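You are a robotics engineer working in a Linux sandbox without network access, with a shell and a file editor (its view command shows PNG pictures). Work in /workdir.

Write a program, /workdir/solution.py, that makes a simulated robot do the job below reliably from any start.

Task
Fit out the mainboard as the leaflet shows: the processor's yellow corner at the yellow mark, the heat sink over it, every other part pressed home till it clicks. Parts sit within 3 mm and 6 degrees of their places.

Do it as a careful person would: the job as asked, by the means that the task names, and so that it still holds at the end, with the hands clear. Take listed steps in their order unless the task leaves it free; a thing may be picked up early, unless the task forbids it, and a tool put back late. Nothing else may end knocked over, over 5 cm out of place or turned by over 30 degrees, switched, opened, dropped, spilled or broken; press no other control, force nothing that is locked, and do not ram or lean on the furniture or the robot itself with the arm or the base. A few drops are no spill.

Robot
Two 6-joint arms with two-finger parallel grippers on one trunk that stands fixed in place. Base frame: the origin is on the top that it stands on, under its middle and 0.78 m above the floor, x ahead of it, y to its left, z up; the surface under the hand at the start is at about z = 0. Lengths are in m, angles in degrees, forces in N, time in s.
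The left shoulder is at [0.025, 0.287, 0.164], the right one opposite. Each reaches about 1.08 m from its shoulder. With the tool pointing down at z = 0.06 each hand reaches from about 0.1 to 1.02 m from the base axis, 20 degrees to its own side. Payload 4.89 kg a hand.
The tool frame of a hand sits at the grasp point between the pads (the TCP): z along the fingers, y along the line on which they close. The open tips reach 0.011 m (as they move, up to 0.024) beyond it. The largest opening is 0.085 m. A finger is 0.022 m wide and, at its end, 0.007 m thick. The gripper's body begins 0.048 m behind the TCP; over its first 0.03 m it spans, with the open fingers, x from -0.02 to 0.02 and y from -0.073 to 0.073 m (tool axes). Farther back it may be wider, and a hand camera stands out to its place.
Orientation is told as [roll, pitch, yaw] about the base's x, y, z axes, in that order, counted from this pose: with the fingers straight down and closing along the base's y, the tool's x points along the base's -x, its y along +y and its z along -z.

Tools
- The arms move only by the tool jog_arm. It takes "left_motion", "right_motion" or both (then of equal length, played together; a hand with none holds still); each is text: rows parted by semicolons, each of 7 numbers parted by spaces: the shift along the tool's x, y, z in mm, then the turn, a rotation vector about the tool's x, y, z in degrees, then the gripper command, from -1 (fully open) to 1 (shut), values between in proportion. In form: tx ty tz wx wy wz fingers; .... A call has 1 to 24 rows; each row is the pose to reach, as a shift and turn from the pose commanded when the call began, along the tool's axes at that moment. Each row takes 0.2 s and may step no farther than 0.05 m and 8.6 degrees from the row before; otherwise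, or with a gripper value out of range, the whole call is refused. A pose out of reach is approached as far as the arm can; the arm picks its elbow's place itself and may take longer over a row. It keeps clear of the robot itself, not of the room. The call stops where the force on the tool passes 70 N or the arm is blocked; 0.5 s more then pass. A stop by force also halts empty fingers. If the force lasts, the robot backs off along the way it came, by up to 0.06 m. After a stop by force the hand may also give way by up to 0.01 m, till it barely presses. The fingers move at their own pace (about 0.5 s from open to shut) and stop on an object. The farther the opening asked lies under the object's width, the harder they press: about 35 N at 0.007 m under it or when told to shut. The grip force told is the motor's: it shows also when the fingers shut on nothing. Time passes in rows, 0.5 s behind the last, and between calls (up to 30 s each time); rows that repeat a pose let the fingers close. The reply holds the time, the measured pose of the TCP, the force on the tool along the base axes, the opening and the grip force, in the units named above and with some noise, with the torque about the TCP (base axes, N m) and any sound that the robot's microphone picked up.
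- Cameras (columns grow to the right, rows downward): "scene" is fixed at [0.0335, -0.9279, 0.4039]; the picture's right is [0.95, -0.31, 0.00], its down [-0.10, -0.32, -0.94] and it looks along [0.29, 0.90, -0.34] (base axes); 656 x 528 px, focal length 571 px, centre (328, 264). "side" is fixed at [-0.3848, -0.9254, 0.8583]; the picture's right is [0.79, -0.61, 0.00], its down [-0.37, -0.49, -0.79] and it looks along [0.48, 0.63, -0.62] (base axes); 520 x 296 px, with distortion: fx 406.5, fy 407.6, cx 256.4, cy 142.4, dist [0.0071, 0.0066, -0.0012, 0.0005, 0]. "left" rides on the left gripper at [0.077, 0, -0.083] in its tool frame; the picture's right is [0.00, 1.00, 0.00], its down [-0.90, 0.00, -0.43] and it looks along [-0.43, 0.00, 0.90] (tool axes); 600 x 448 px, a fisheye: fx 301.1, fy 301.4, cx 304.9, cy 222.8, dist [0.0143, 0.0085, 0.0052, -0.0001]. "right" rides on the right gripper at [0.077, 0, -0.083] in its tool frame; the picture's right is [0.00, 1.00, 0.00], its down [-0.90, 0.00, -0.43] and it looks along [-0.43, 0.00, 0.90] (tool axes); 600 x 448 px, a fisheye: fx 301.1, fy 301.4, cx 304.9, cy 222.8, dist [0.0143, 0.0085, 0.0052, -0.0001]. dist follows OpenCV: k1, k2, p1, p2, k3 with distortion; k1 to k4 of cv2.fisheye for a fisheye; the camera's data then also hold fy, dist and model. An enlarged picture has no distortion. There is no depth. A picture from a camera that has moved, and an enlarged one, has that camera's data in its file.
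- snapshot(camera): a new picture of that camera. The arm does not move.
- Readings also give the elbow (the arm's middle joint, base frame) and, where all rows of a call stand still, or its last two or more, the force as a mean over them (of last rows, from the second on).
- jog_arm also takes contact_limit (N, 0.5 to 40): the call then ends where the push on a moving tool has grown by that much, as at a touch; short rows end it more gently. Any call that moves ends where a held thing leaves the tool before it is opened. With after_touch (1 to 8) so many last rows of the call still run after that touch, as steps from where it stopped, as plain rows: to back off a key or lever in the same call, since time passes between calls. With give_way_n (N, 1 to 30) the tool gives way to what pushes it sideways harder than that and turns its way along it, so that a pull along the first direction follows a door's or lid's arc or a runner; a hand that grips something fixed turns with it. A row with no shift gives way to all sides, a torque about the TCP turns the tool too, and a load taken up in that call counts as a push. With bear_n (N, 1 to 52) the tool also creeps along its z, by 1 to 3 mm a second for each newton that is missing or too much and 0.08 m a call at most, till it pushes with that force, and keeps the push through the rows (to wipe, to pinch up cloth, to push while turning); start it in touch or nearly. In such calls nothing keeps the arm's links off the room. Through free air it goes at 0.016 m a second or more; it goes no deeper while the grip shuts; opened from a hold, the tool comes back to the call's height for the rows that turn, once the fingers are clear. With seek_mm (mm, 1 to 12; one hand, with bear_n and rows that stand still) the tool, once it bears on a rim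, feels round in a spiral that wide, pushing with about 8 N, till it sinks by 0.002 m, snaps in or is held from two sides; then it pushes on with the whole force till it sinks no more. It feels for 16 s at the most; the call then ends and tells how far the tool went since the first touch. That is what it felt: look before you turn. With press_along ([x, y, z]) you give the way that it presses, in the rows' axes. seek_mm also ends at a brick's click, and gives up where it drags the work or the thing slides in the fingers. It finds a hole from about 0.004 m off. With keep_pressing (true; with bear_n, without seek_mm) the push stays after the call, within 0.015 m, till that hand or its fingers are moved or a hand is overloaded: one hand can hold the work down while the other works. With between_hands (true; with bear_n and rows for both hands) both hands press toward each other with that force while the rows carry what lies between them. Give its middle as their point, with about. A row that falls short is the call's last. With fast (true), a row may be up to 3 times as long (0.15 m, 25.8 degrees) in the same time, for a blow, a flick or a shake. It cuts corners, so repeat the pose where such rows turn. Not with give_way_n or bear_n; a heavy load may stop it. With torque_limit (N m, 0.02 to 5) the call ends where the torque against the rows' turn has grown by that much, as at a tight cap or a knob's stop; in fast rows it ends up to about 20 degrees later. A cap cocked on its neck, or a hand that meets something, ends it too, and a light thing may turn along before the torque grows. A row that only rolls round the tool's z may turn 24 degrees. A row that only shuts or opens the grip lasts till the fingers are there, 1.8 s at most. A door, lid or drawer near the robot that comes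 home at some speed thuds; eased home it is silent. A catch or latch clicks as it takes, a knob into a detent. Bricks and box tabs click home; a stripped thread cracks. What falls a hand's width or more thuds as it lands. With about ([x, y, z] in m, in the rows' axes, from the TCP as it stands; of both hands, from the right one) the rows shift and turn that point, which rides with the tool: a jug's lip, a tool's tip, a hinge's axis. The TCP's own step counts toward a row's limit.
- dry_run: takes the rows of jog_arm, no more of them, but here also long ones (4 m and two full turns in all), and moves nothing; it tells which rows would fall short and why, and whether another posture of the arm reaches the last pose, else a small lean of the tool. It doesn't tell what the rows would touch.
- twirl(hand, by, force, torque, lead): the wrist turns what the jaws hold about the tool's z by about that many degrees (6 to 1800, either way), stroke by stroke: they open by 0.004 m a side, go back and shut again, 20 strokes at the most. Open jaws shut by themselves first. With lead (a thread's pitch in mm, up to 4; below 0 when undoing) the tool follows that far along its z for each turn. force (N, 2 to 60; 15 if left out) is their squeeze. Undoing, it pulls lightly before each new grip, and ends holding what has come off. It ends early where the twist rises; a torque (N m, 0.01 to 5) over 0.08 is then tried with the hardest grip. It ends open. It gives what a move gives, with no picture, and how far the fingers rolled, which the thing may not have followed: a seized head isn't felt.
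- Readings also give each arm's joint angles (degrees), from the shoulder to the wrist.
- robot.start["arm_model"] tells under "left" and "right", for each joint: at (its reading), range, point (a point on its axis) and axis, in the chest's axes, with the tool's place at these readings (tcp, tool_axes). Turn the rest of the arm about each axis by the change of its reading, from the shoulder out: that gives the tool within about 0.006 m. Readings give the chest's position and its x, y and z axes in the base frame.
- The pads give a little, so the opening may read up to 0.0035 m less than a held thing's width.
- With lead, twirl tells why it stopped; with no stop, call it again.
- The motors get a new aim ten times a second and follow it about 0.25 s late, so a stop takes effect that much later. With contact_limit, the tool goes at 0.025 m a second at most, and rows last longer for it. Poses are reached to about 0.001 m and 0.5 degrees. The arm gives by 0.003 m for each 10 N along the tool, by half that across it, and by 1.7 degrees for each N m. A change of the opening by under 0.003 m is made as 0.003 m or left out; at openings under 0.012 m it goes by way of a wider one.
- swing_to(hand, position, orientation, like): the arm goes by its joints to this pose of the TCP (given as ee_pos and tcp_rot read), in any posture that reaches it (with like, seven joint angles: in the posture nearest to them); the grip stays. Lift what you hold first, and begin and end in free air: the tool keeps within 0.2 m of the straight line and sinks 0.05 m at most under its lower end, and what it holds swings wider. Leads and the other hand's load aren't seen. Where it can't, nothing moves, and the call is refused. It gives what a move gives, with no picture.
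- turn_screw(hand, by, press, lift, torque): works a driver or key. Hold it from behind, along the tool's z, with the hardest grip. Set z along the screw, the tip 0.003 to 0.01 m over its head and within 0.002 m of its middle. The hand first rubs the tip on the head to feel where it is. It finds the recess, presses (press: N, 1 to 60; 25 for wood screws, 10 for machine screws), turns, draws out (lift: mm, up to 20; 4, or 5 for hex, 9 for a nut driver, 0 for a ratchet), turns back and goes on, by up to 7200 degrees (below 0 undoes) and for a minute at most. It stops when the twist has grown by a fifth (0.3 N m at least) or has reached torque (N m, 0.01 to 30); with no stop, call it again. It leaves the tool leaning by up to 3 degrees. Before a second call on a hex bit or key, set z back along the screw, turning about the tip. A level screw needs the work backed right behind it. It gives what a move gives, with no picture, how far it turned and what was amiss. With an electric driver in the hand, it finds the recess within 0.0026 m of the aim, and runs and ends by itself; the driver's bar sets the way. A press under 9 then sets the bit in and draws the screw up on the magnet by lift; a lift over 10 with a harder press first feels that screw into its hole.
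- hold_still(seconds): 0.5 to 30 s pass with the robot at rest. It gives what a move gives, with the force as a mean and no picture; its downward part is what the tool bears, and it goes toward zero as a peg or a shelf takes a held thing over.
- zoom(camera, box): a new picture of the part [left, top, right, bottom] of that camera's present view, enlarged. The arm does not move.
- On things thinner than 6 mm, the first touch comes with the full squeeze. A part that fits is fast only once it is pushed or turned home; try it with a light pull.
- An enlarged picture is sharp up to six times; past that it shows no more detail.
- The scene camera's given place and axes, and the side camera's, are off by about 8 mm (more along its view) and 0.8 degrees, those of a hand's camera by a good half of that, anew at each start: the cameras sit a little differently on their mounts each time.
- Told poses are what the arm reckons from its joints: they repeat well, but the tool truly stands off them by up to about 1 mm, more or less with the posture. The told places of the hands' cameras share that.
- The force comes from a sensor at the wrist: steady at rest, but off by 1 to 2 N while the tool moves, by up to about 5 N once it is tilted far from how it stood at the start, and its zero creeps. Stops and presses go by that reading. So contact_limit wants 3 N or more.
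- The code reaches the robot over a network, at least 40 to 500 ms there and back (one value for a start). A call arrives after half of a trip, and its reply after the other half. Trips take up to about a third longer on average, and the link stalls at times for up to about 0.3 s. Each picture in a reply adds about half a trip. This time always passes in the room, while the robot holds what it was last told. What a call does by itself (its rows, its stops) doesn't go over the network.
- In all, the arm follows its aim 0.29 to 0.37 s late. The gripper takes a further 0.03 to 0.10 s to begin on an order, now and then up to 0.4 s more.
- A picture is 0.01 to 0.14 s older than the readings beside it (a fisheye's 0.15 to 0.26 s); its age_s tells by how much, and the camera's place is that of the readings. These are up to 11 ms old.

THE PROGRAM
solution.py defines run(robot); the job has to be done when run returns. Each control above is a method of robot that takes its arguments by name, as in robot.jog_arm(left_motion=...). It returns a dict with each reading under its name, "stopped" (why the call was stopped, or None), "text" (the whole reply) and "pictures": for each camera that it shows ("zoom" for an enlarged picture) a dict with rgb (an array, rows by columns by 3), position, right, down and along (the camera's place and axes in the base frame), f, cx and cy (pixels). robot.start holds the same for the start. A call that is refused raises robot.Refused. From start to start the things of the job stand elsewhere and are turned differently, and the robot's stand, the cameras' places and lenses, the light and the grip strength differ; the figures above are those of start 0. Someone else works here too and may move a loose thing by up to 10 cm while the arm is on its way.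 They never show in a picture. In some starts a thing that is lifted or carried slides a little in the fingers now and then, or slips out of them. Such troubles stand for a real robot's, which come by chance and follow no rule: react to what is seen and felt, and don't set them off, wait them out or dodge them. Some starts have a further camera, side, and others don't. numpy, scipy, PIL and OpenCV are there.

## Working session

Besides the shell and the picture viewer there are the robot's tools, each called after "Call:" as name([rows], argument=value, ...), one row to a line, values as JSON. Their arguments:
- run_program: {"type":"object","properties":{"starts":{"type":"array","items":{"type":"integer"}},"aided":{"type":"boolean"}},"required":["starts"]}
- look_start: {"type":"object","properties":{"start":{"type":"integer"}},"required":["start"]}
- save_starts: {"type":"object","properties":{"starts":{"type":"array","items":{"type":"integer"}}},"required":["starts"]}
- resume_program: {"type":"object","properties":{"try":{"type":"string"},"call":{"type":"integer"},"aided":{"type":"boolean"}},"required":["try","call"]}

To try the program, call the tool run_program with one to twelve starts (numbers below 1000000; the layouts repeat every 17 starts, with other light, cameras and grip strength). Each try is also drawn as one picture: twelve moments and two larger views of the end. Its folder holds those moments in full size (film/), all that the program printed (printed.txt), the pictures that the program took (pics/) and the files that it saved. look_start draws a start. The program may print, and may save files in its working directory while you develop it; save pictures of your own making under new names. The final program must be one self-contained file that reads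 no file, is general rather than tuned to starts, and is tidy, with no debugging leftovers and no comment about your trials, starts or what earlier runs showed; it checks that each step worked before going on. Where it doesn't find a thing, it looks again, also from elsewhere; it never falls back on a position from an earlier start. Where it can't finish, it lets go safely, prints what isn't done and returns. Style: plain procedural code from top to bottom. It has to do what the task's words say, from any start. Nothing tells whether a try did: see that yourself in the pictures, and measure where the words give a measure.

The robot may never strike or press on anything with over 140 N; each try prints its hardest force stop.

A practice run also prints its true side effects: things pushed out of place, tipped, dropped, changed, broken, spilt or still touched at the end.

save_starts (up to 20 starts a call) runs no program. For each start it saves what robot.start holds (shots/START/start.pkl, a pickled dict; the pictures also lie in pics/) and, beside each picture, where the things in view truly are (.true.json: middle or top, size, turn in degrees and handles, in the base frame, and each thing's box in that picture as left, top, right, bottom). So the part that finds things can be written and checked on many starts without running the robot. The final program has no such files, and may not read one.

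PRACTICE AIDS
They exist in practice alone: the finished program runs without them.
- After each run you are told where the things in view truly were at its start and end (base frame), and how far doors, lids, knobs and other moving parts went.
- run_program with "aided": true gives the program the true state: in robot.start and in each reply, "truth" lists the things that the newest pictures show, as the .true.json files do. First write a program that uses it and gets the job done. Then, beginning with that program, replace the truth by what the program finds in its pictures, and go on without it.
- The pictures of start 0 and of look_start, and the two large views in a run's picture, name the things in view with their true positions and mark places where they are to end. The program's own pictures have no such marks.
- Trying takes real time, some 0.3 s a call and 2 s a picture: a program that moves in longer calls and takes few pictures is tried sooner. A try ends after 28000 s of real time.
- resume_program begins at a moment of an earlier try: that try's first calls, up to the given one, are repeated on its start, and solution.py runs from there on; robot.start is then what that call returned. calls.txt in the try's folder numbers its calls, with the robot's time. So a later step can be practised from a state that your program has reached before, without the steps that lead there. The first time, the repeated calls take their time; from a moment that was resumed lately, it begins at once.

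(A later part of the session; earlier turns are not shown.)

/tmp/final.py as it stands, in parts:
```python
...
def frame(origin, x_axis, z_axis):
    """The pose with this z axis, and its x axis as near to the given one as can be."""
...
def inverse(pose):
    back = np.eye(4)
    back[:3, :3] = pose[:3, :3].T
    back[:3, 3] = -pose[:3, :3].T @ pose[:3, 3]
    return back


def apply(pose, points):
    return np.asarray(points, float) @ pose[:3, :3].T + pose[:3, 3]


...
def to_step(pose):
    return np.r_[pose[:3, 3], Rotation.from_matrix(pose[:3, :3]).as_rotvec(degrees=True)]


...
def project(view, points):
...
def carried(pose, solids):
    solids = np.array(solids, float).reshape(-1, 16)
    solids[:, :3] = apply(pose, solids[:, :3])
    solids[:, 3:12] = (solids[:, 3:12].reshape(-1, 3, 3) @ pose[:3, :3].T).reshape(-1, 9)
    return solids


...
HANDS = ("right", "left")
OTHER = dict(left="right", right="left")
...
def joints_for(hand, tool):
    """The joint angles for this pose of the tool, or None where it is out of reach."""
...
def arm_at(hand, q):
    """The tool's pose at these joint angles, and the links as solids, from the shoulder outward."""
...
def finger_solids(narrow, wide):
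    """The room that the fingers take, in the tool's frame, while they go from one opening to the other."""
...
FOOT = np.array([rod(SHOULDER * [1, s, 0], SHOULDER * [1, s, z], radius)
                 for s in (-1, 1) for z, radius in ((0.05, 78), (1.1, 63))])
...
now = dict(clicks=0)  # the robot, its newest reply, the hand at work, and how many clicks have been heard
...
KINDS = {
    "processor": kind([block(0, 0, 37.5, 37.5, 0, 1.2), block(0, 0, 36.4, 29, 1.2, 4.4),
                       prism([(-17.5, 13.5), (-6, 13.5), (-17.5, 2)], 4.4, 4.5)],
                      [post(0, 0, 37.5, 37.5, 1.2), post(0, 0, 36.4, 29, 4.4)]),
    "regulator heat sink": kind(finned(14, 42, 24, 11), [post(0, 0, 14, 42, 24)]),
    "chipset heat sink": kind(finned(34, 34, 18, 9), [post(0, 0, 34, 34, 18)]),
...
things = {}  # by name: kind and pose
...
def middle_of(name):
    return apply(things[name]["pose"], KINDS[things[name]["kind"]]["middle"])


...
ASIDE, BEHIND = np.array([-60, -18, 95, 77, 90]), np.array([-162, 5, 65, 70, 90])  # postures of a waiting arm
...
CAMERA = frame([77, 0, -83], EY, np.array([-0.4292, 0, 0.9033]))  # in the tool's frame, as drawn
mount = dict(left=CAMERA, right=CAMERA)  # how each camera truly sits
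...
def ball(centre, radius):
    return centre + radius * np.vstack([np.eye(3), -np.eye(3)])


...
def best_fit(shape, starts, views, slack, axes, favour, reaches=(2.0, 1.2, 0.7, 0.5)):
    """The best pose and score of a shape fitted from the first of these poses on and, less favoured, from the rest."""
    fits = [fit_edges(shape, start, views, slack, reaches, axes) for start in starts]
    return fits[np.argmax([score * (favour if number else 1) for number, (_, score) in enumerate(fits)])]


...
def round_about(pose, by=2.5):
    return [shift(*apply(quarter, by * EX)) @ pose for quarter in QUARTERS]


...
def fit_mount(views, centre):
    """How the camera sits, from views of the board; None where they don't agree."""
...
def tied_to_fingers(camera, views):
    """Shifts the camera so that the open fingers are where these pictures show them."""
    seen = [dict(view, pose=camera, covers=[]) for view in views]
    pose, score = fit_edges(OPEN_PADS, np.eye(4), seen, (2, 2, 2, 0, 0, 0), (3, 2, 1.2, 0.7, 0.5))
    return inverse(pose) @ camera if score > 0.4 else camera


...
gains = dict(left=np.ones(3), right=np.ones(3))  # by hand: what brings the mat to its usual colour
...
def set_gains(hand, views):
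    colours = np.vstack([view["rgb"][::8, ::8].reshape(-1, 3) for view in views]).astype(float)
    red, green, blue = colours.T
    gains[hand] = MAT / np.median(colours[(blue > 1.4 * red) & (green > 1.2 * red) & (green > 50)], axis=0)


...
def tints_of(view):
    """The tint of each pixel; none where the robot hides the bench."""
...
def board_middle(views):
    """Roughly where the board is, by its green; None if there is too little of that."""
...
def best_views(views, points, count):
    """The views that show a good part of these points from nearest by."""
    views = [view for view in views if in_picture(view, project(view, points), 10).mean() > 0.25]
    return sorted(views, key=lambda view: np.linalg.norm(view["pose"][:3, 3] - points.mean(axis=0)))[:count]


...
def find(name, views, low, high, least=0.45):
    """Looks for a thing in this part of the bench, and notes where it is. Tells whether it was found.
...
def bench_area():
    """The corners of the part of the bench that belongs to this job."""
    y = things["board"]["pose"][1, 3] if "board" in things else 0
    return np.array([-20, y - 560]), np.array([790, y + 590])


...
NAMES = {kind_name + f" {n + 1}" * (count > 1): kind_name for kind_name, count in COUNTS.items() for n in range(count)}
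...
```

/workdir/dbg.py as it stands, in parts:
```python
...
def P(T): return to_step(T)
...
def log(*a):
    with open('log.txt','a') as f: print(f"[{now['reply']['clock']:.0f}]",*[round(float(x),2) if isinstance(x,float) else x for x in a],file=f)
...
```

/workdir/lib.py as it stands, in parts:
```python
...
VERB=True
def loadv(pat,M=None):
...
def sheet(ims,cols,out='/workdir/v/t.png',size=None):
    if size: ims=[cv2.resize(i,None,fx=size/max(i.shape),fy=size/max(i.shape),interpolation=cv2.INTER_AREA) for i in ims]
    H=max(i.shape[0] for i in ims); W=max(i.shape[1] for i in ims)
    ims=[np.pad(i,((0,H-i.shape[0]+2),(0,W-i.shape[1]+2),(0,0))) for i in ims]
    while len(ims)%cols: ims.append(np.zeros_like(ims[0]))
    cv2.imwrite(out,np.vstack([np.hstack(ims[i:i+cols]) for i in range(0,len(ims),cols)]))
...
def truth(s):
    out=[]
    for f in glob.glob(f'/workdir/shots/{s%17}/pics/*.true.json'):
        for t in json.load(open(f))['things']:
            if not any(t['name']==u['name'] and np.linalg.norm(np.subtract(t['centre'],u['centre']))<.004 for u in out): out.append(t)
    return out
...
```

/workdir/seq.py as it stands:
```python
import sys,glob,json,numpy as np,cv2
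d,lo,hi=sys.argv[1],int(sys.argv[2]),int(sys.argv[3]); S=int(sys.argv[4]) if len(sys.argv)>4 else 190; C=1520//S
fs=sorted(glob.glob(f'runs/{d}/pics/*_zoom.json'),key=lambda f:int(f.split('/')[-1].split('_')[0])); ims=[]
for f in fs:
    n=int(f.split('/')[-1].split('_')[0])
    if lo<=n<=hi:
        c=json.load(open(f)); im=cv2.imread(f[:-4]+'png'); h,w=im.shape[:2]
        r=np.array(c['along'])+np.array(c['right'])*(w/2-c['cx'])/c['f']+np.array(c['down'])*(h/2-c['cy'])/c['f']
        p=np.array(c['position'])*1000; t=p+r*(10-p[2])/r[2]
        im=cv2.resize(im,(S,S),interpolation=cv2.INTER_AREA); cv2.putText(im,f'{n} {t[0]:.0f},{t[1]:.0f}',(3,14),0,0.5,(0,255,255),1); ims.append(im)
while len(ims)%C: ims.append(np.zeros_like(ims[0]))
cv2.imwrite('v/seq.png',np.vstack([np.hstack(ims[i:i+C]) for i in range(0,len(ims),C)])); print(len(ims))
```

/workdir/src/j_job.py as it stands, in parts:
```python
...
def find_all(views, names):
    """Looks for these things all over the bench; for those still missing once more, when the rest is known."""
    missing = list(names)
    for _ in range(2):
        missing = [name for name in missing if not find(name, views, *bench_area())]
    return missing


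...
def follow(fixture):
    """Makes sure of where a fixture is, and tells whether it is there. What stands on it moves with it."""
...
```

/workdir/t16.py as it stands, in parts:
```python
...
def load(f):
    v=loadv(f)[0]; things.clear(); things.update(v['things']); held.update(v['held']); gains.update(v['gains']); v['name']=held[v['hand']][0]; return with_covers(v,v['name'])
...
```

View /workdir/v/end045.png

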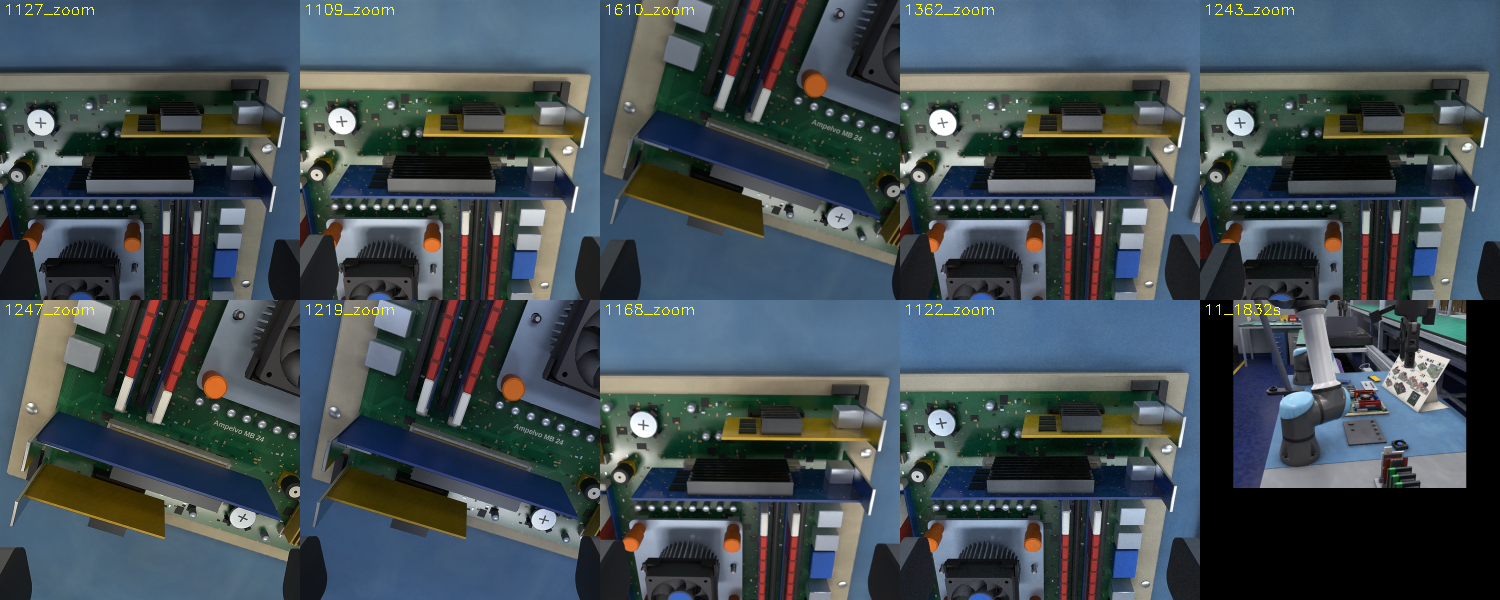

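View /workdir/v/ev045_0.png

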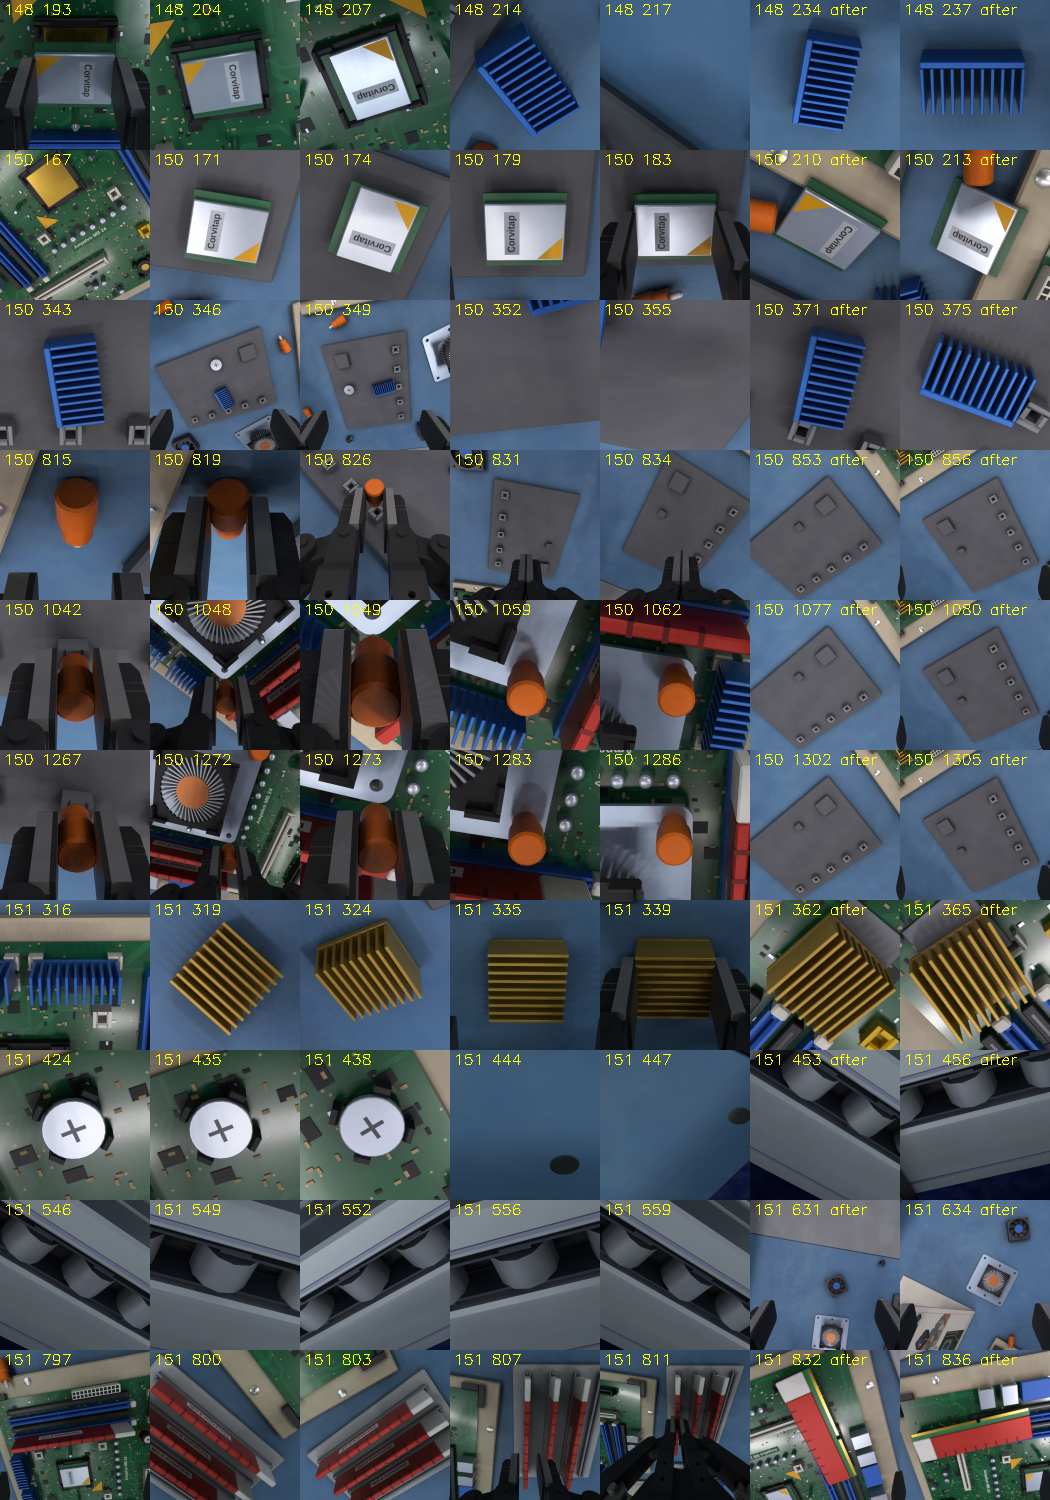

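View /workdir/v/ev045_1.png

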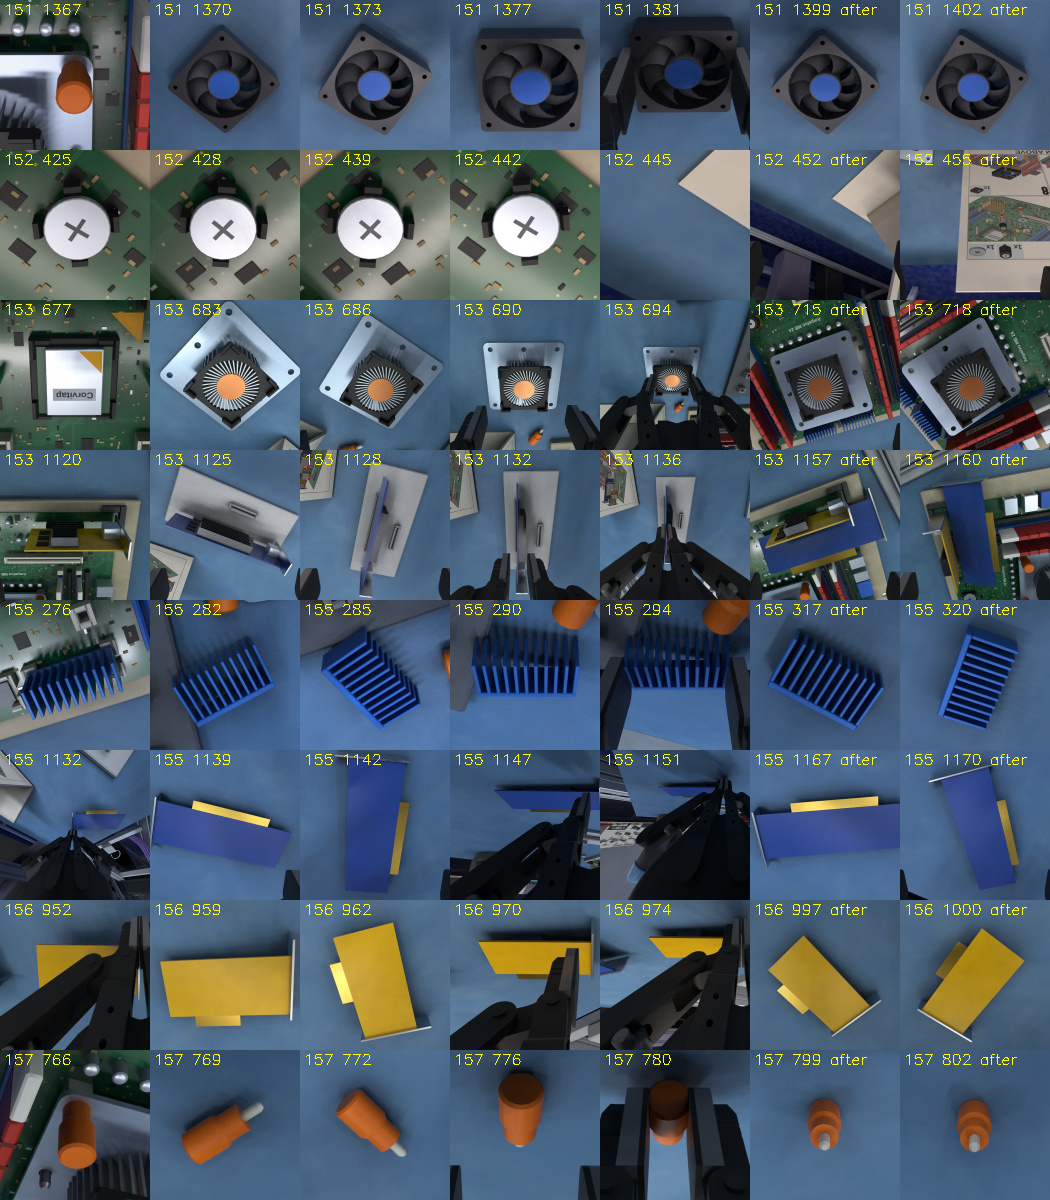

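```bash
cd /workdir
cat lib.py | head -70; ls runs/043_start131 | grep -v -E '\.(png|jpg)$' | head -20; ls runs/043_start131 | wc -l; df -h /workdir | tail -1; python3 - <<'EOF'
import glob,json,numpy as np
for d,lo,hi in (('044_start144',465,482),('045_start151',440,560),('045_start152',443,460)):
    for f in sorted(glob.glob(f'/workdir/runs/{d}/pics/*_zoom.json'),key=lambda f:int(f.split('/')[-1].split('_')[0])):
        n=int(f.split('/')[-1].split('_')[0])
        if lo<=n<=hi: print(n,(np.array(json.load(open(f))['position'])*1000).round().astype(int).tolist(),end=' ')
    print()
EOF
```

```text
import glob,os,sys,json
for f in sorted(glob.glob('/workdir/src/*.py')): exec(compile(open(f).read(),f,'exec'))
exec(open('/workdir/dbg.py').read())
def DEBUG(*a):
    if VERB: print(*a)
VERB=True
def loadv(pat,M=None):
    vs=[]
    for f in sorted(glob.glob(pat)):
        v=pickle.load(open(f,'rb')); v['file']=f
        if 'jpg' in v: v['rgb']=np.ascontiguousarray(cv2.imdecode(v.pop('jpg'),1)[:,:,::-1])
        v['told']=v['tool']@CAMERA
        if M is not None: v['pose']=v['tool']@M[v['hand']]
        vs.append(v)
    return vs
def sheet(ims,cols,out='/workdir/v/t.png',size=None):
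    if size: ims=[cv2.resize(i,None,fx=size/max(i.shape),fy=size/max(i.shape),interpolation=cv2.INTER_AREA) for i in ims]
    H=max(i.shape[0] for i in ims); W=max(i.shape[1] for i in ims)
    ims=[np.pad(i,((0,H-i.shape[0]+2),(0,W-i.shape[1]+2),(0,0))) for i in ims]
    while len(ims)%cols: ims.append(np.zeros_like(ims[0]))
    cv2.imwrite(out,np.vstack([np.hstack(ims[i:i+cols]) for i in range(0,len(ims),cols)]))
def fit_params(gen,par,views,reaches=(2,1.5,1,.7,.5,.4),spacing=0.7,pervw=0.0):
    """gen(**par)-> list of pieces in the base frame"""
    names=list(par); x=np.array([par[k] for k in names],float); x0=x.copy(); I=np.eye(4)
    for reach in reaches:
        sh=make_shape(gen(**dict(zip(names,x))),spacing); seen=[]
        for k,v in enumerate(views):
            ch=visible_edges(sh,I,v)
            if len(ch)>3: seen.append((ch,*match_edges(sh,I,v,ch,reach),np.tile(v['pose'][:3,3],(len(ch),1))))
        ch,N,cl,E=(np.concatenate(c) for c in zip(*seen))
        def res(x):
            V=np.vstack(gen(**dict(zip(names,x)))); e=sh['ends'][ch]; P=V[e[:,0]]+sh['share'][ch]*(V[e[:,1]]-V[e[:,0]])
            return np.r_[np.sum(N*(P-E),1)*np.sqrt(cl),(x-x0)*0.03]
        x=least_squares(res,x,loss='cauchy',f_scale=0.25*reach,max_nfev=8,bounds=(x0-50,x0+50)).x
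    r=res(x)[:len(ch)]
    print({k:round(float(v),2) for k,v in zip(names,x)},'score %.2f'%np.mean(cl*np.exp(-(r/.35)**2)))
    return make_shape(gen(**dict(zip(names,x))),1.0)
def placed(pieces,x,y,z=0,yaw=0,T=None):
    M=shift(x,y,z)@turn(EZ,yaw)@(np.eye(4) if T is None else T); return [apply(M,p) for p in pieces]
def load_survey(s,run="013"):
    M=pickle.load(open(f'runs/{run}_start{s}/mount.pk','rb'))
    vs=loadv(f'runs/{run}_start{s}/sur_*.pkl',M)
    for v in vs: v['covers']=np.vstack([v['arms'],carried(v['tool'],finger_solids(v['opening'],v['opening']))])
    return vs
def mosaic(vs,low,high,z,pitch,how='median'):
    g=level_grid(low,high,z,pitch); out=[]
    for v in vs:
        px=project(v,g); ok=in_picture(v,px); ok&=sample(cmask(v),px/6)<.01
        im=sample(v['rgb'],px).astype('f4'); im[~ok]=np.nan; out.append(im)
    return np.nan_to_num(np.nanmedian(out,axis=0)).astype('u1')
def cmask(v):
    px=level_grid((0,0),(600,600),0,6)[...,:2].reshape(-1,2); eye=v['pose'][:3,3]; r=rays(v,px); r=r*(eye[2]/np.maximum(-r[:,2:],.2))
    return behind(v['covers'],eye+r,eye).reshape(100,100).astype('f4')
def truth(s):
    out=[]
    for f in glob.glob(f'/workdir/shots/{s%17}/pics/*.true.json'):
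        for t in json.load(open(f))['things']:
            if not any(t['name']==u['name'] and np.linalg.norm(np.subtract(t['centre'],u['centre']))<.004 for u in out): out.append(t)
    return out
def whynot(name):
    T=things[name]['pose']; k=things[name]['kind']; turns=np.array(HANDLING[k]['turns'])
    if HANDLING[k]['turns'] is SPINS: turns=turn(EZ,heading(T[2,:3]))@turns
    print(name,middle_of(name).round(0),'up',T[2,:3],'z',T[:3,2],'lowest %.1f'%apply(T,KINDS[k]['shape']['corners'])[:,2].min(),{n:round(float(g),1) for n in things if n!=name and (g:=gap(solids_of(name),solids_of(n),25))<25})
    for h in HANDS:
        ar=all_round(h,[name]); best=[]; known={}
        for g in HANDLING[k]['grasps']:
            if not fits(k,g): continue
            for n,t in enumerate(turns):
                if lean_costs((T@t)[None],g,62,0)[0]<9 and abs((T@t@g['pose'])[2,1])<.5:
                    tool=T@t@g['pose']; key=(n,g['way'])
001_sur.pkl
002_sur.pkl
003_sur.pkl
004_sur.pkl
005_sur.pkl
006_sur.pkl
007_sur.pkl
008_sur.pkl
009_sur.pkl
010_sur.pkl
011_sur.pkl
012_sur.pkl
013_sur.pkl
014_sur.pkl
015_sur.pkl
016_sur.pkl
017_sur.pkl
018_sur.pkl
019_sur.pkl
020_sur.pkl
672
/dev/vda        252G   22G   60G  27% /
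467 [648, -402, 239] 470 [546, -274, 385] 474 [639, -417, 262] 477 [468, -198, 308] 480 [597, -56, 482] 
444 [620, 540, 170] 447 [666, 742, 241] 450 [640, 479, 399] 453 [653, 549, 172] 456 [625, 710, 170] 459 [654, 656, 125] 462 [639, 511, 171] 465 [635, 529, 125] 469 [614, 644, 124] 472 [625, 678, 172] 475 [653, 516, 172] 478 [649, 598, 128] 481 [635, 743, 175] 484 [634, 713, 125] 487 [613, 597, 125] 490 [649, 617, 127] 493 [634, 763, 172] 497 [653, 723, 125] 500 [639, 578, 171] 503 [648, 655, 125] 506 [658, 564, 307] 509 [642, 489, 334] 512 [657, 322, 263] 515 [547, 627, 263] 518 [649, 722, 125] 521 [660, 630, 308] 524 [603, 729, 125] 528 [663, 832, 125] 531 [643, 782, 127] 534 [628, 637, 173] 537 [653, 723, 126] 540 [638, 869, 172] 543 [652, 738, 126] 546 [638, 593, 171] 549 [647, 676, 125] 552 [632, 821, 171] 556 [649, 737, 125] 559 [633, 590, 171] 
445 [587, -346, 241] 449 [546, -276, 386] 452 [573, -357, 262] 455 [588, -195, 392] 458 [484, 43, 378] 
```

```bash
cd /workdir && sed -n 70,110p lib.py | cut -c1-260; ls runs/043_start131 | grep -v -E '^[0-9]+_' ; ls runs/043_start131 | sed 's/^[0-9]*_//' | sed 's/_.*//' | sort | uniq -c | sort -rn | head -12; grep -n "mount" dbg.py | cut -c1-220; grep -n "DEBUG" src/j_job.py | head -8 | cut -c1-200; head -30 runs/043_start131/log.txt | cut -c1-170
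```

```text
                    tool=T@t@g['pose']; key=(n,g['way'])
                    if key not in known: known[key]=min(arm_room(h,p,ar) for p in (tool,tool@shift(z=-45)))
                    best.append((min(known[key]/3,gap(carried(tool,finger_solids(g['width'],g['width']+4)),ar,4)-.5),round(known[key]),g['way'],n))
        best.sort(key=lambda b:-b[0]); print('   ',h,[(round(float(b[0]),1),*b[1:]) for b in best[:3]],'ways ok',sorted({b[2][1] for b in best if b[0]>0}))
def restore(run,pk,state=None):
    """State as at a saved picture."""
    exec(open('/workdir/mock.py').read(),globals())
    d=f'/workdir/runs/{run}'; v=loadv(f'{d}/{pk}*.pkl')[0]
    sts=[pickle.load(open(f,'rb')) for f in sorted(glob.glob(d+'/state*.pk'))]
    st=sts[state if state is not None else -1]
    things.clear(); things.update(v['things']); fitted.clear(); fitted.update(st['fitted']); mount.update(st['mount']); gains.update(st['gains'])
    s=int(run.split('start')[1])%17; m=Mock(pickle.load(open(f'/workdir/shots/{s}/start.pkl','rb')))
    now.update(robot=m,reply=m.start,hand=v['hand']); return v
calls.txt
film
film.png
log.txt
pics
printed.txt
solution.py
state00.pk
state01.pk
state02.pk
state03.pk
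state04.pk
state05.pk
state06.pk
state07.pk
state08.pk
state09.pk
state10.pk
state11.pk
state12.pk
state13.pk
state14.pk
state15.pk
state16.pk
state17.pk
state18.pk
    254 close
     88 seated
     60 hand
     52 pre
     49 changeb.jpg
     49 change.pkl
     46 seat
     26 ref.pkl
     22 sur.pkl
      1 state18.pk
      1 state17.pk
      1 state16.pk
19:LIMIT=[3400]; COUNT=[0]; PLAIN=('mount','fingers','note'); LASTFIND=[None]; SEEN=set()
38:            pickle.dump(dict(things=things,mount=mount,gains=gains,fitted=fitted,now={k:v for k,v in now.items() if k not in('robot','reply')},clock=r['clock'],cpu=time.process_time()),open(f'state{len(fitted):02d}.pk
32:        DEBUG("save", "sur", view)
64:        DEBUG("close", name, views)
73:    DEBUG("note", "searching", name, attempt)
91:            DEBUG("close", name, views)
162:    DEBUG("seated", name, views, pose, score)
164:    DEBUG("note", "offset", seat_offset(name, step))
228:    DEBUG("plan", name, *move)
311:            DEBUG("note", "no move; put off", name)
[65] note green 0.2886741
[103] mount [-2.22 -0.07 -0.72 -0.07 -0.14  0.74] 1773 0.04 0.43
[103] fingers [ 0.07 -0.1   0.78] 0.8
[158] mount [-1.3   5.32 13.6   0.2   0.41  0.03] 1333 0.04 0.32
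[158] fingers [-0.11  0.03  0.86] 0.87
[158] note missing []
[194] 023_close_processor 2 [1.71, 1.71, 1.71] at [ 229.7 -221.8   17.1] up [ 0. -0.  1.] x [ 1.  0. -0.] TRUE- [ 0.3 -0.2 -0.1] tilt 0
[194] == PLAN processor left (0, 0, 0) cost 1.81 to board [ 0.  0. 17.  0.  0.  0.] cpu 75
[223] 024_pre_processor moved [-0.1 -0.8  0.2  0.   0.   0.1] score 0.74 TRUE- [ 0.4  0.6 -0.2] tilt 0
[228] down [ 229.5 -221.7   37.4] F [ 0.  -0.4  0.7] w 51.2  
[229] shut [ 229.6 -221.8   37.8] F [ 0.1 -0.3  1.2] w 37.2  
[231] lifted [ 229.3 -222.5   63.1] F [ 0.1 -0.1 -0.4] w 37.2  
[231] note load 0.9
[236] 026_seat_board moved [-0.2 -0.3 -0.1  0.  -0.  -0. ] score 0.64
[236] note slid [-0.  0.  0. -0. -0. -0.] 0.87 1430
[236] 027_hand_processor moved [ 0.  -0.1 -0.1  0.1 -0.1  0. ] score 0.74 TRUE- [0.1 0.6 0.2] tilt 0 before TRUE- [0.2 0.5 0.1] tilt 0
[242] touch [344.6  -0.1  41. ] F [ 1.  -0.2  0.1] w 37.2 touch [-0.2  0.   1.1  0.2  0.1  0.2]
[244] press [344.5  -0.4  40. ] F [0.9 0.5 7.7] w 37.2  
[244] light [344.5  -0.4  40. ] F [0.9 0.5 7.7] w 37.2  [-0.3 -0.4  0.1  0.  -0.1  0. ]
[246] open [344.5  -0.4  39.9] F [ 0.1 -0.1  0.6] w 47.2  
[252] 028_seated_processor moved [-0.2  0.3  0.3 -0.2 -0.2 -0.1] score 0.79 TRUE- [ 0.7  1.  -0.6] tilt 0
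[252] note offset [-0.46 -0.01  0.4  -0.15 -0.25 -0.03]
[252] note DONE processor
[273] 029_close_regulator1 2 [1.24, 1.24, 1.24] at [ 291.8 -202.9   15. ] up [-0.87  0.5  -0.  ] x [ 0. -0. -1.] TRUE- [ 0.2 -0.1 -0. ] tilt 90
[273] == PLAN regulator heat sink 1 right (1, -45, 1) cost 2.14 to None [ 460. -330.   -0.    0.    0.   90.] cpu 84
[279] 030_pre_regulator1 moved [-0.  -0.1 -0.  -0.   0.  -0.1] score 0.86 TRUE- [ 0.2 -0.   0. ] tilt 90
[284] down [ 277.9 -194.8   34.4] F [ 0.9  3.3 -2. ] w 56.0  
[285] shut [ 277.7 -194.8   34.6] F [ 0.   3.5 -1.6] w 42.0  
[288] lifted [ 277.4 -195.    58.5] F [ 0.8  2.6 -1.9] w 42.0  
[293] note slid [ 0.  -0.   0.1 -0.  -0.  -0. ] 0.54 3931
```

```bash
cd /workdir && cat > rebuild.py <<'EOF'
# rebuilds the surveys of final-build runs from their pictures, and caches all surveys with the things found before the beeper
import sys; exec(open('lib.py').read()); VERB=False
def from_pics(d):
    fs=sorted(glob.glob(d+'/pics/*_zoom.json'),key=lambda f:int(f.split('/')[-1].split('_')[0]))[:46]; vs=[]
    for n,f in enumerate(fs):
        c=json.load(open(f)); P=frame(np.array(c['position'])*1000,np.array(c['right']),np.array(c['along']))
        hand='right' if n<11 or n>=34 else 'left'; tool=P@inverse(CAMERA); q=joints_for(hand,tool)
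        if q is None: return None
        vs.append(dict(rgb=np.ascontiguousarray(cv2.imread(f[:-4]+'png')[:,:,::-1]),f=c['f'],centre=np.array([c['cx'],c['cy']])-.5,pose=P,hand=hand,tool=tool,opening=85.0,covers=[],
            arms=np.vstack([arm_at(hand,q)[1],arm_at(OTHER[hand],[*ASIDE,0])[1]])))
    sur=vs[:22]
    for h in HANDS: set_gains(h,[v for v in sur if v['hand']==h])
    centre=board_middle(sur)
    for h,cal in (('left',vs[22:34]),('right',vs[34:46])):
        cam=fit_mount(cal,centre)
        if cam is None: return None
        mount[h]=tied_to_fingers(cam,[v for v in sur if v['hand']==h])
    return sur
for d in sys.argv[1:]:
    things.clear(); now['reply']={h+'_joint angles':[0]*7 for h in HANDS}
    if os.path.exists(d+'/state00.pk'):
        st=pickle.load(open(d+'/state00.pk','rb')); mount.update(st['mount']); gains.update(st['gains']); sur=loadv(d+'/*_sur.pkl')[:22]
    else: sur=from_pics(d)
    if sur is None: print(d,'failed'); continue
    for v in sur: v['pose']=v['tool']@mount[v['hand']]
    missing=find_all(sur,NAMES)
    t=[np.array(t['centre'])*1000 for t in truth(int(d.split('start')[1])) if t['name']=='beeper']
    print(d,missing,'beeper',middle_of('beeper').round() if 'beeper' in things else None,'true',t,flush=True)
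    for v in sur:
        v['jpg']=cv2.imencode('.png',v.pop('rgb')[:,:,::-1])[1]
        for k in ('edges','tints','things','truth'): v.pop(k,None)
    pickle.dump(dict(sur=sur,things=things,gains=gains,true=t),open('/tmp/sv_'+d.split('/')[-1]+'.pk','wb'))
EOF
(python3 rebuild.py runs/044_start144 runs/045_start15[1-4] runs/043_start131 runs/044_start14[0-3] > /tmp/r1.txt 2>&1 &) ; timeout 560 python3 rebuild.py runs/044_start13[89] runs/044_start14[5-7] runs/045_start14[89] runs/045_start150 runs/045_start15[56] > /tmp/r2.txt 2>&1; cat /tmp/r1.txt /tmp/r2.txt | cut -c1-200
```

```text
runs/044_start144 [] beeper [ 764. -198.    9.] true [array([ 234., -153.,    7.])]
runs/045_start151 [] beeper [784. 540.   7.] true [array([ 452., -471.,    7.])]
runs/045_start152 ['blue card'] beeper [ 767. -197.    7.] true [array([ 191., -359.,    7.])]
runs/045_start153 [] beeper [ 634. -314.    7.] true [array([ 634., -313.,    7.])]
runs/045_start154 [] beeper [ 214. -199.    7.] true [array([ 214., -201.,    7.])]
runs/043_start131 [] beeper [ 316. -304.   14.] true [array([ 316., -304.,   15.])]
runs/044_start138 ['push pin 4'] beeper [ 528. -128.    7.] true [array([ 528., -127.,    7.])]
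runs/044_start139 [] beeper [773. 215.   9.] true [array([ 167., -374.,    7.])]
runs/044_start145 [] beeper [ 776. -207.    9.] true [array([ 471., -347.,    7.])]
runs/044_start146 [] beeper [ 332. -197.   15.] true [array([ 330., -197.,   15.])]
runs/044_start147 [] beeper [ 404. -197.    7.] true [array([ 402., -196.,    7.])]
runs/045_start148 [] beeper [ 315. -306.   15.] true [array([ 316., -304.,   15.])]
runs/045_start149 [] beeper [ 488. -501.    7.] true [array([ 486., -501.,    7.])]
```

```bash
cd /workdir && sleep 100; cat /tmp/r1.txt | tail -4 | cut -c1-200; cat > bp.py <<'EOF'
import sys; exec(open('lib.py').read()); VERB=False
now['reply']={h+'_joint angles':[0]*7 for h in HANDS}
def load(f):
    D=pickle.load(open(f,'rb')); things.clear(); things.update(D['things']); gains.update(D['gains'])
    for v in D['sur']: v['rgb']=np.ascontiguousarray(cv2.imdecode(v.pop('jpg'),1)[:,:,::-1])
    return D
if __name__=='__main__':
    tp=try_pose; rows=[]
    for f in sorted(glob.glob('/tmp/sv_*.pk')):
        D=load(f); things.pop('beeper',None); log=[]
        def try_pose(name,*a,**k):
            s,p=tp(name,*a,**k); log.append((s,apply(p,KINDS['beeper']['middle']),p)); return s,p
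        find('beeper',D['sur'],*bench_area()); log.sort(key=lambda e:-e[0]); out=[]
        for s,m,p in log:
            if all(np.linalg.norm(m-o[1])>15 for o in out): out.append((s,m,p))
        print(f[-15:-3],'true',D['true'][0][:2],[(round(float(s),2),m[:2].round().astype(int).tolist()) for s,m,p in out[:4]],flush=True)
        if np.linalg.norm(out[0][1]-D['true'][0])>10:
            ims=[]
            for c in (out[0][1],D['true'][0]):
                for v in (best_views(D['sur'],ball(c,8),3)*3)[:3]:
                    u=project(v,c); im=cv2.getRectSubPix(v['rgb'],(90,90),tuple(map(float,u))); ims.append(cv2.resize(im[:,:,::-1],(180,180)))
            rows+=ims
    sheet(rows,6)
EOF
python3 bp.py
```

```text
runs/043_start131 [] beeper [ 316. -304.   14.] true [array([ 316., -304.,   15.])]
runs/044_start140 [] beeper [ 768. -206.    9.] true [array([ 465., -396.,    7.])]
runs/044_start141 [] beeper [ 189. -354.    7.] true [array([ 188., -352.,    7.])]
runs/044_start142 [] beeper [ 201. -208.    7.] true [array([ 199., -207.,    7.])]
043_start131 true [ 316. -304.] [(0.66, [316, -304]), (0.35, [398, 241]), (0.18, [331, -366]), (0.13, [229, -289])]
044_start138 true [ 528. -127.] [(0.7, [528, -128]), (0.15, [380, -368])]
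044_start139 true [ 167. -374.] [(0.7, [168, -374]), (0.24, [-7, 14]), (0.15, [109, 374]), (0.1, [378, -414])]
044_start140 true [ 465. -396.] [(0.66, [465, -395]), (0.18, [380, -290]), (0.15, [379, -368]), (0.06, [90, -58])]
044_start141 true [ 188. -352.] [(0.84, [189, -354]), (0.23, [373, -458])]
044_start142 true [ 199. -207.] [(0.84, [201, -208]), (0.23, [349, -431])]
044_start144 true [ 234. -153.] [(0.59, [235, -150]), (0.33, [344, -343]), (0.2, [207, -367]), (0.11, [330, -370])]
044_start145 true [ 471. -347.] [(0.71, [470, -348]), (0.1, [392, -383])]
044_start146 true [ 330. -197.] [(0.73, [332, -197]), (0.15, [377, -357])]
044_start147 true [ 402. -196.] [(0.81, [404, -197]), (0.16, [339, -409])]
045_start148 true [ 316. -304.] [(0.76, [315, -306]), (0.21, [330, -367])]
045_start149 true [ 486. -501.] [(0.84, [488, -501]), (0.12, [381, -413])]
045_start151 true [ 452. -471.] [(0.61, [450, -471]), (0.12, [461, 233]), (0.08, [376, -368]), (0.05, [451, -144])]
045_start152 true [ 191. -359.] [(0.66, [190, -362]), (0.32, [-13, 7]), (0.29, [378, -296]), (0.16, [379, -368])]
045_start153 true [ 634. -313.] [(0.78, [634, -314]), (0.18, [390, -358])]
045_start154 true [ 214. -201.] [(0.69, [214, -199]), (0.17, [382, -370]), (0.12, [279, -288]), (0.04, [532, -45])]Traceback (most recent call last):
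  File "/workdir/bp.py", line 23, in <module>
    sheet(rows,6)
    ~~~~~^^^^^^^^
  File "<string>", line 18, in sheet
ValueError: max() iterable argument is empty
```

```bash
cd /workdir && cat > q20.py <<'EOF'
import sys; sys.argv=sys.argv[:1]; exec(open('rebuild.py').read())
now['reply']={h+'_joint angles':[0]*7 for h in HANDS}
ims=[]
for d,c in (('runs/044_start144',[764,-198,9]),('runs/045_start151',[784,540,7]),('runs/045_start152',[767,-197,7])):
    things.clear(); sur=from_pics(d)
    for v in sur: v['pose']=v['tool']@mount[v['hand']]
    v=best_views(sur,ball(np.array(c,float),8),3)[0]; u=tuple(map(float,project(v,np.array(c,float))))
    old=v.pop('tints'); new=tints_of(v)
    for t in (None,old,new):
        im=v['rgb'][:,:,::-1].copy()
        if t is not None: im[t==0]=(255,0,255)
        im=cv2.resize(cv2.getRectSubPix(im,(120,120),u),(160,160)); cv2.circle(im,(80,80),14,(0,255,255),1); ims.append(im)
sheet(ims,9)
d='runs/045_start150'; things.clear(); sur=from_pics(d)
for v in sur: v['pose']=v['tool']@mount[v['hand']]; v.pop('tints')
for n in ('board','leaflet','tray'): find(n,sur,*bench_area())
print('tray at start',to_step(things['tray']['pose']).round(1))
def pic(n,hand):
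    f=f'{d}/pics/{n}_zoom'; c=json.load(open(f+'.json')); P=frame(np.array(c['position'])*1000,np.array(c['right']),np.array(c['along'])); tool=P@inverse(CAMERA)
    return dict(rgb=np.ascontiguousarray(cv2.imread(f+'.png')[:,:,::-1]),f=c['f'],centre=np.array([c['cx'],c['cy']])-.5,pose=tool@mount[hand],hand=hand,tool=tool,opening=14.0,
        covers=carried(tool,finger_solids(14.0,14.0)),arms=FOOT)
for ns in ((346,349),(763,),(826,),(831,834),(853,856)):
    for hand in HANDS:
        p,s=best_fit(KINDS['tray']['shape'],[things['tray']['pose']]+round_about(things['tray']['pose']),[pic(n,hand) for n in ns],(1,1,.4,.1,.1,.4),things['tray']['pose'],1)
        print(ns,hand,to_step(p).round(1),round(s,2))
EOF
python3 q20.py
```

```text
tray at start [ 282.  -224.2    0.     0.     0.    -0.3]
(346, 349) right [ 281.3 -224.1   -0.     0.     0.    -0.2] 0.38
(346, 349) left [ 282.3 -221.7   -0.     0.    -0.    -0.2] 0.13
(763,) right [ 280.2 -224.5   -0.    -0.    -0.    -0.2] 0.37
(763,) left [ 285.4 -224.1    0.    -0.     0.    -0.2] 0.14
(826,) right [ 284.8 -224.3   -0.     0.     0.    -0.3] 0.21
(826,) left [ 282.5 -221.2   -0.     0.     0.    -0.1] 0.44
(831, 834) right [ 281.8 -221.5   -0.     0.     0.    -0.3] 0.14
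(831, 834) left [ 281.8 -224.2   -0.    -0.    -0.    -0.1] 0.2
(853, 856) right [ 281.3 -223.8   -0.1    0.     0.    -0.3] 0.42
(853, 856) left [ 278.4 -223.7   -0.     0.    -0.    -0.4] 0.12
```

View /workdir/v/t.png

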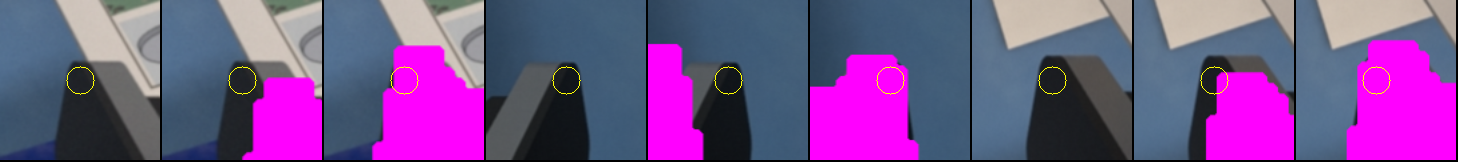

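```bash
cd /workdir
cat runs/04[0-3]_*/log.txt | grep -a -E '_seat_(tray|rack|holder)' | awk '{print $NF}' | sort -n | awk '{a[NR]=$1} END{print NR; for(i=1;i<=14;i++) printf a[i]" "; print "median",a[int(NR/2)]}'; grep -a -E '_seat_(tray|rack|holder).*score 0\.([01]|2[0-5])' runs/04[0-3]_*/log.txt | cut -c6-130; grep -n -B3 -A12 "def see_fixture" src/i_handle.py; grep -n -A18 "^def look_over_bench" src/j_job.py;  grep -n -A12 "^def search_views" src/j_job.py
```

```text
136
0.00 0.22 0.34 0.34 0.35 0.35 0.35 0.35 0.36 0.36 0.37 0.37 0.37 0.37 median 0.48
042_start128/log.txt:[1452] 164_seat_holder moved [ 0.2  0.1 -0.   0.  -0.   0. ] score 0.22
042_start129/log.txt:[1434] 177_seat_holder moved [0. 0. 0. 0. 0. 0.] score 0.00
157-    return score > 0.3
158-
159-
160:def see_fixture(hand, fixture, spot):
161-    """Brings the fixture's pose up to date, as the hand sees it from where it is. Tells whether it is there."""
162-    view = zoom(hand, ball(spot, 75))
163-    pose, score = fit_thing(fixture, [view], (0.7, 0.7, 0.4, 0.1, 0.1, 0.2), shift(*spot), reaches=(1.5, 1.0, 0.7, 0.5))
164-    DEBUG("seat", fixture, view, pose, score)
165-    if score > 0.25:
166-        things[fixture]["pose"] = pose
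167-    return score > 0.25
168-
169-
170-def press(hand, force, **options):
171-    """Pushes straight down. The arm would spring outward under the load, so the tool is drawn in meanwhile."""
172-    inward = unit((apply(MIRROR[hand], SHOULDER) - aim_of(hand)[:3, 3]) * [1, 1, 0]) * (0 if options else 0.05 * force)
20:def look_over_bench():
21-    """Gets to know the cameras and the bench. What isn't found is looked for once more, from other points."""
22-    views = {hand: survey(hand) for hand in HANDS}
23-    for hand in HANDS:
24-        set_gains(hand, views[hand])
25-    both = views["right"] + views["left"]
26-    centre = board_middle(both)
27-    for hand in [] if centre is None else HANDS[::-1]:
28-        if not calibrate(hand, centre, views[hand]):
29-            calibrate(hand, centre + [-15, 10, 0], views[hand])
30-    for view in both:
31-        view["pose"] = view["tool"] @ mount[view["hand"]]
32-        DEBUG("save", "sur", view)
33-    first_views.extend(dict(view) for view in both)
34-    missing = find_all(both, NAMES)
35-    if missing:
36-        find_all(survey("right", 70) + survey("left", 70), missing)
37-
38-
71:def search_views(name, attempt):
72-    """New pictures in which to look for a thing, and the corners of where to look; wider at each attempt."""
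73-    DEBUG("note", "searching", name, attempt)
74-    if attempt >= 2:
75-        return changes_since(first_views) if attempt == 2 else survey("right", 70) + survey("left", 70), *bench_area()
76-    centre = middle_of(name) * [1, 1, 0]
77-    patch = level_grid(centre - 90, centre + 91, 10, 45).reshape(-1, 3)
78-    if attempt == 0:
79-        return changes_since(best_views(first_views, patch, 4)), centre - 200, centre + 200
80-    return look_round(nearer_hand(centre), patch, name, 3, 230), centre - 200, centre + 200
81-
82-
83-def search(name):
```

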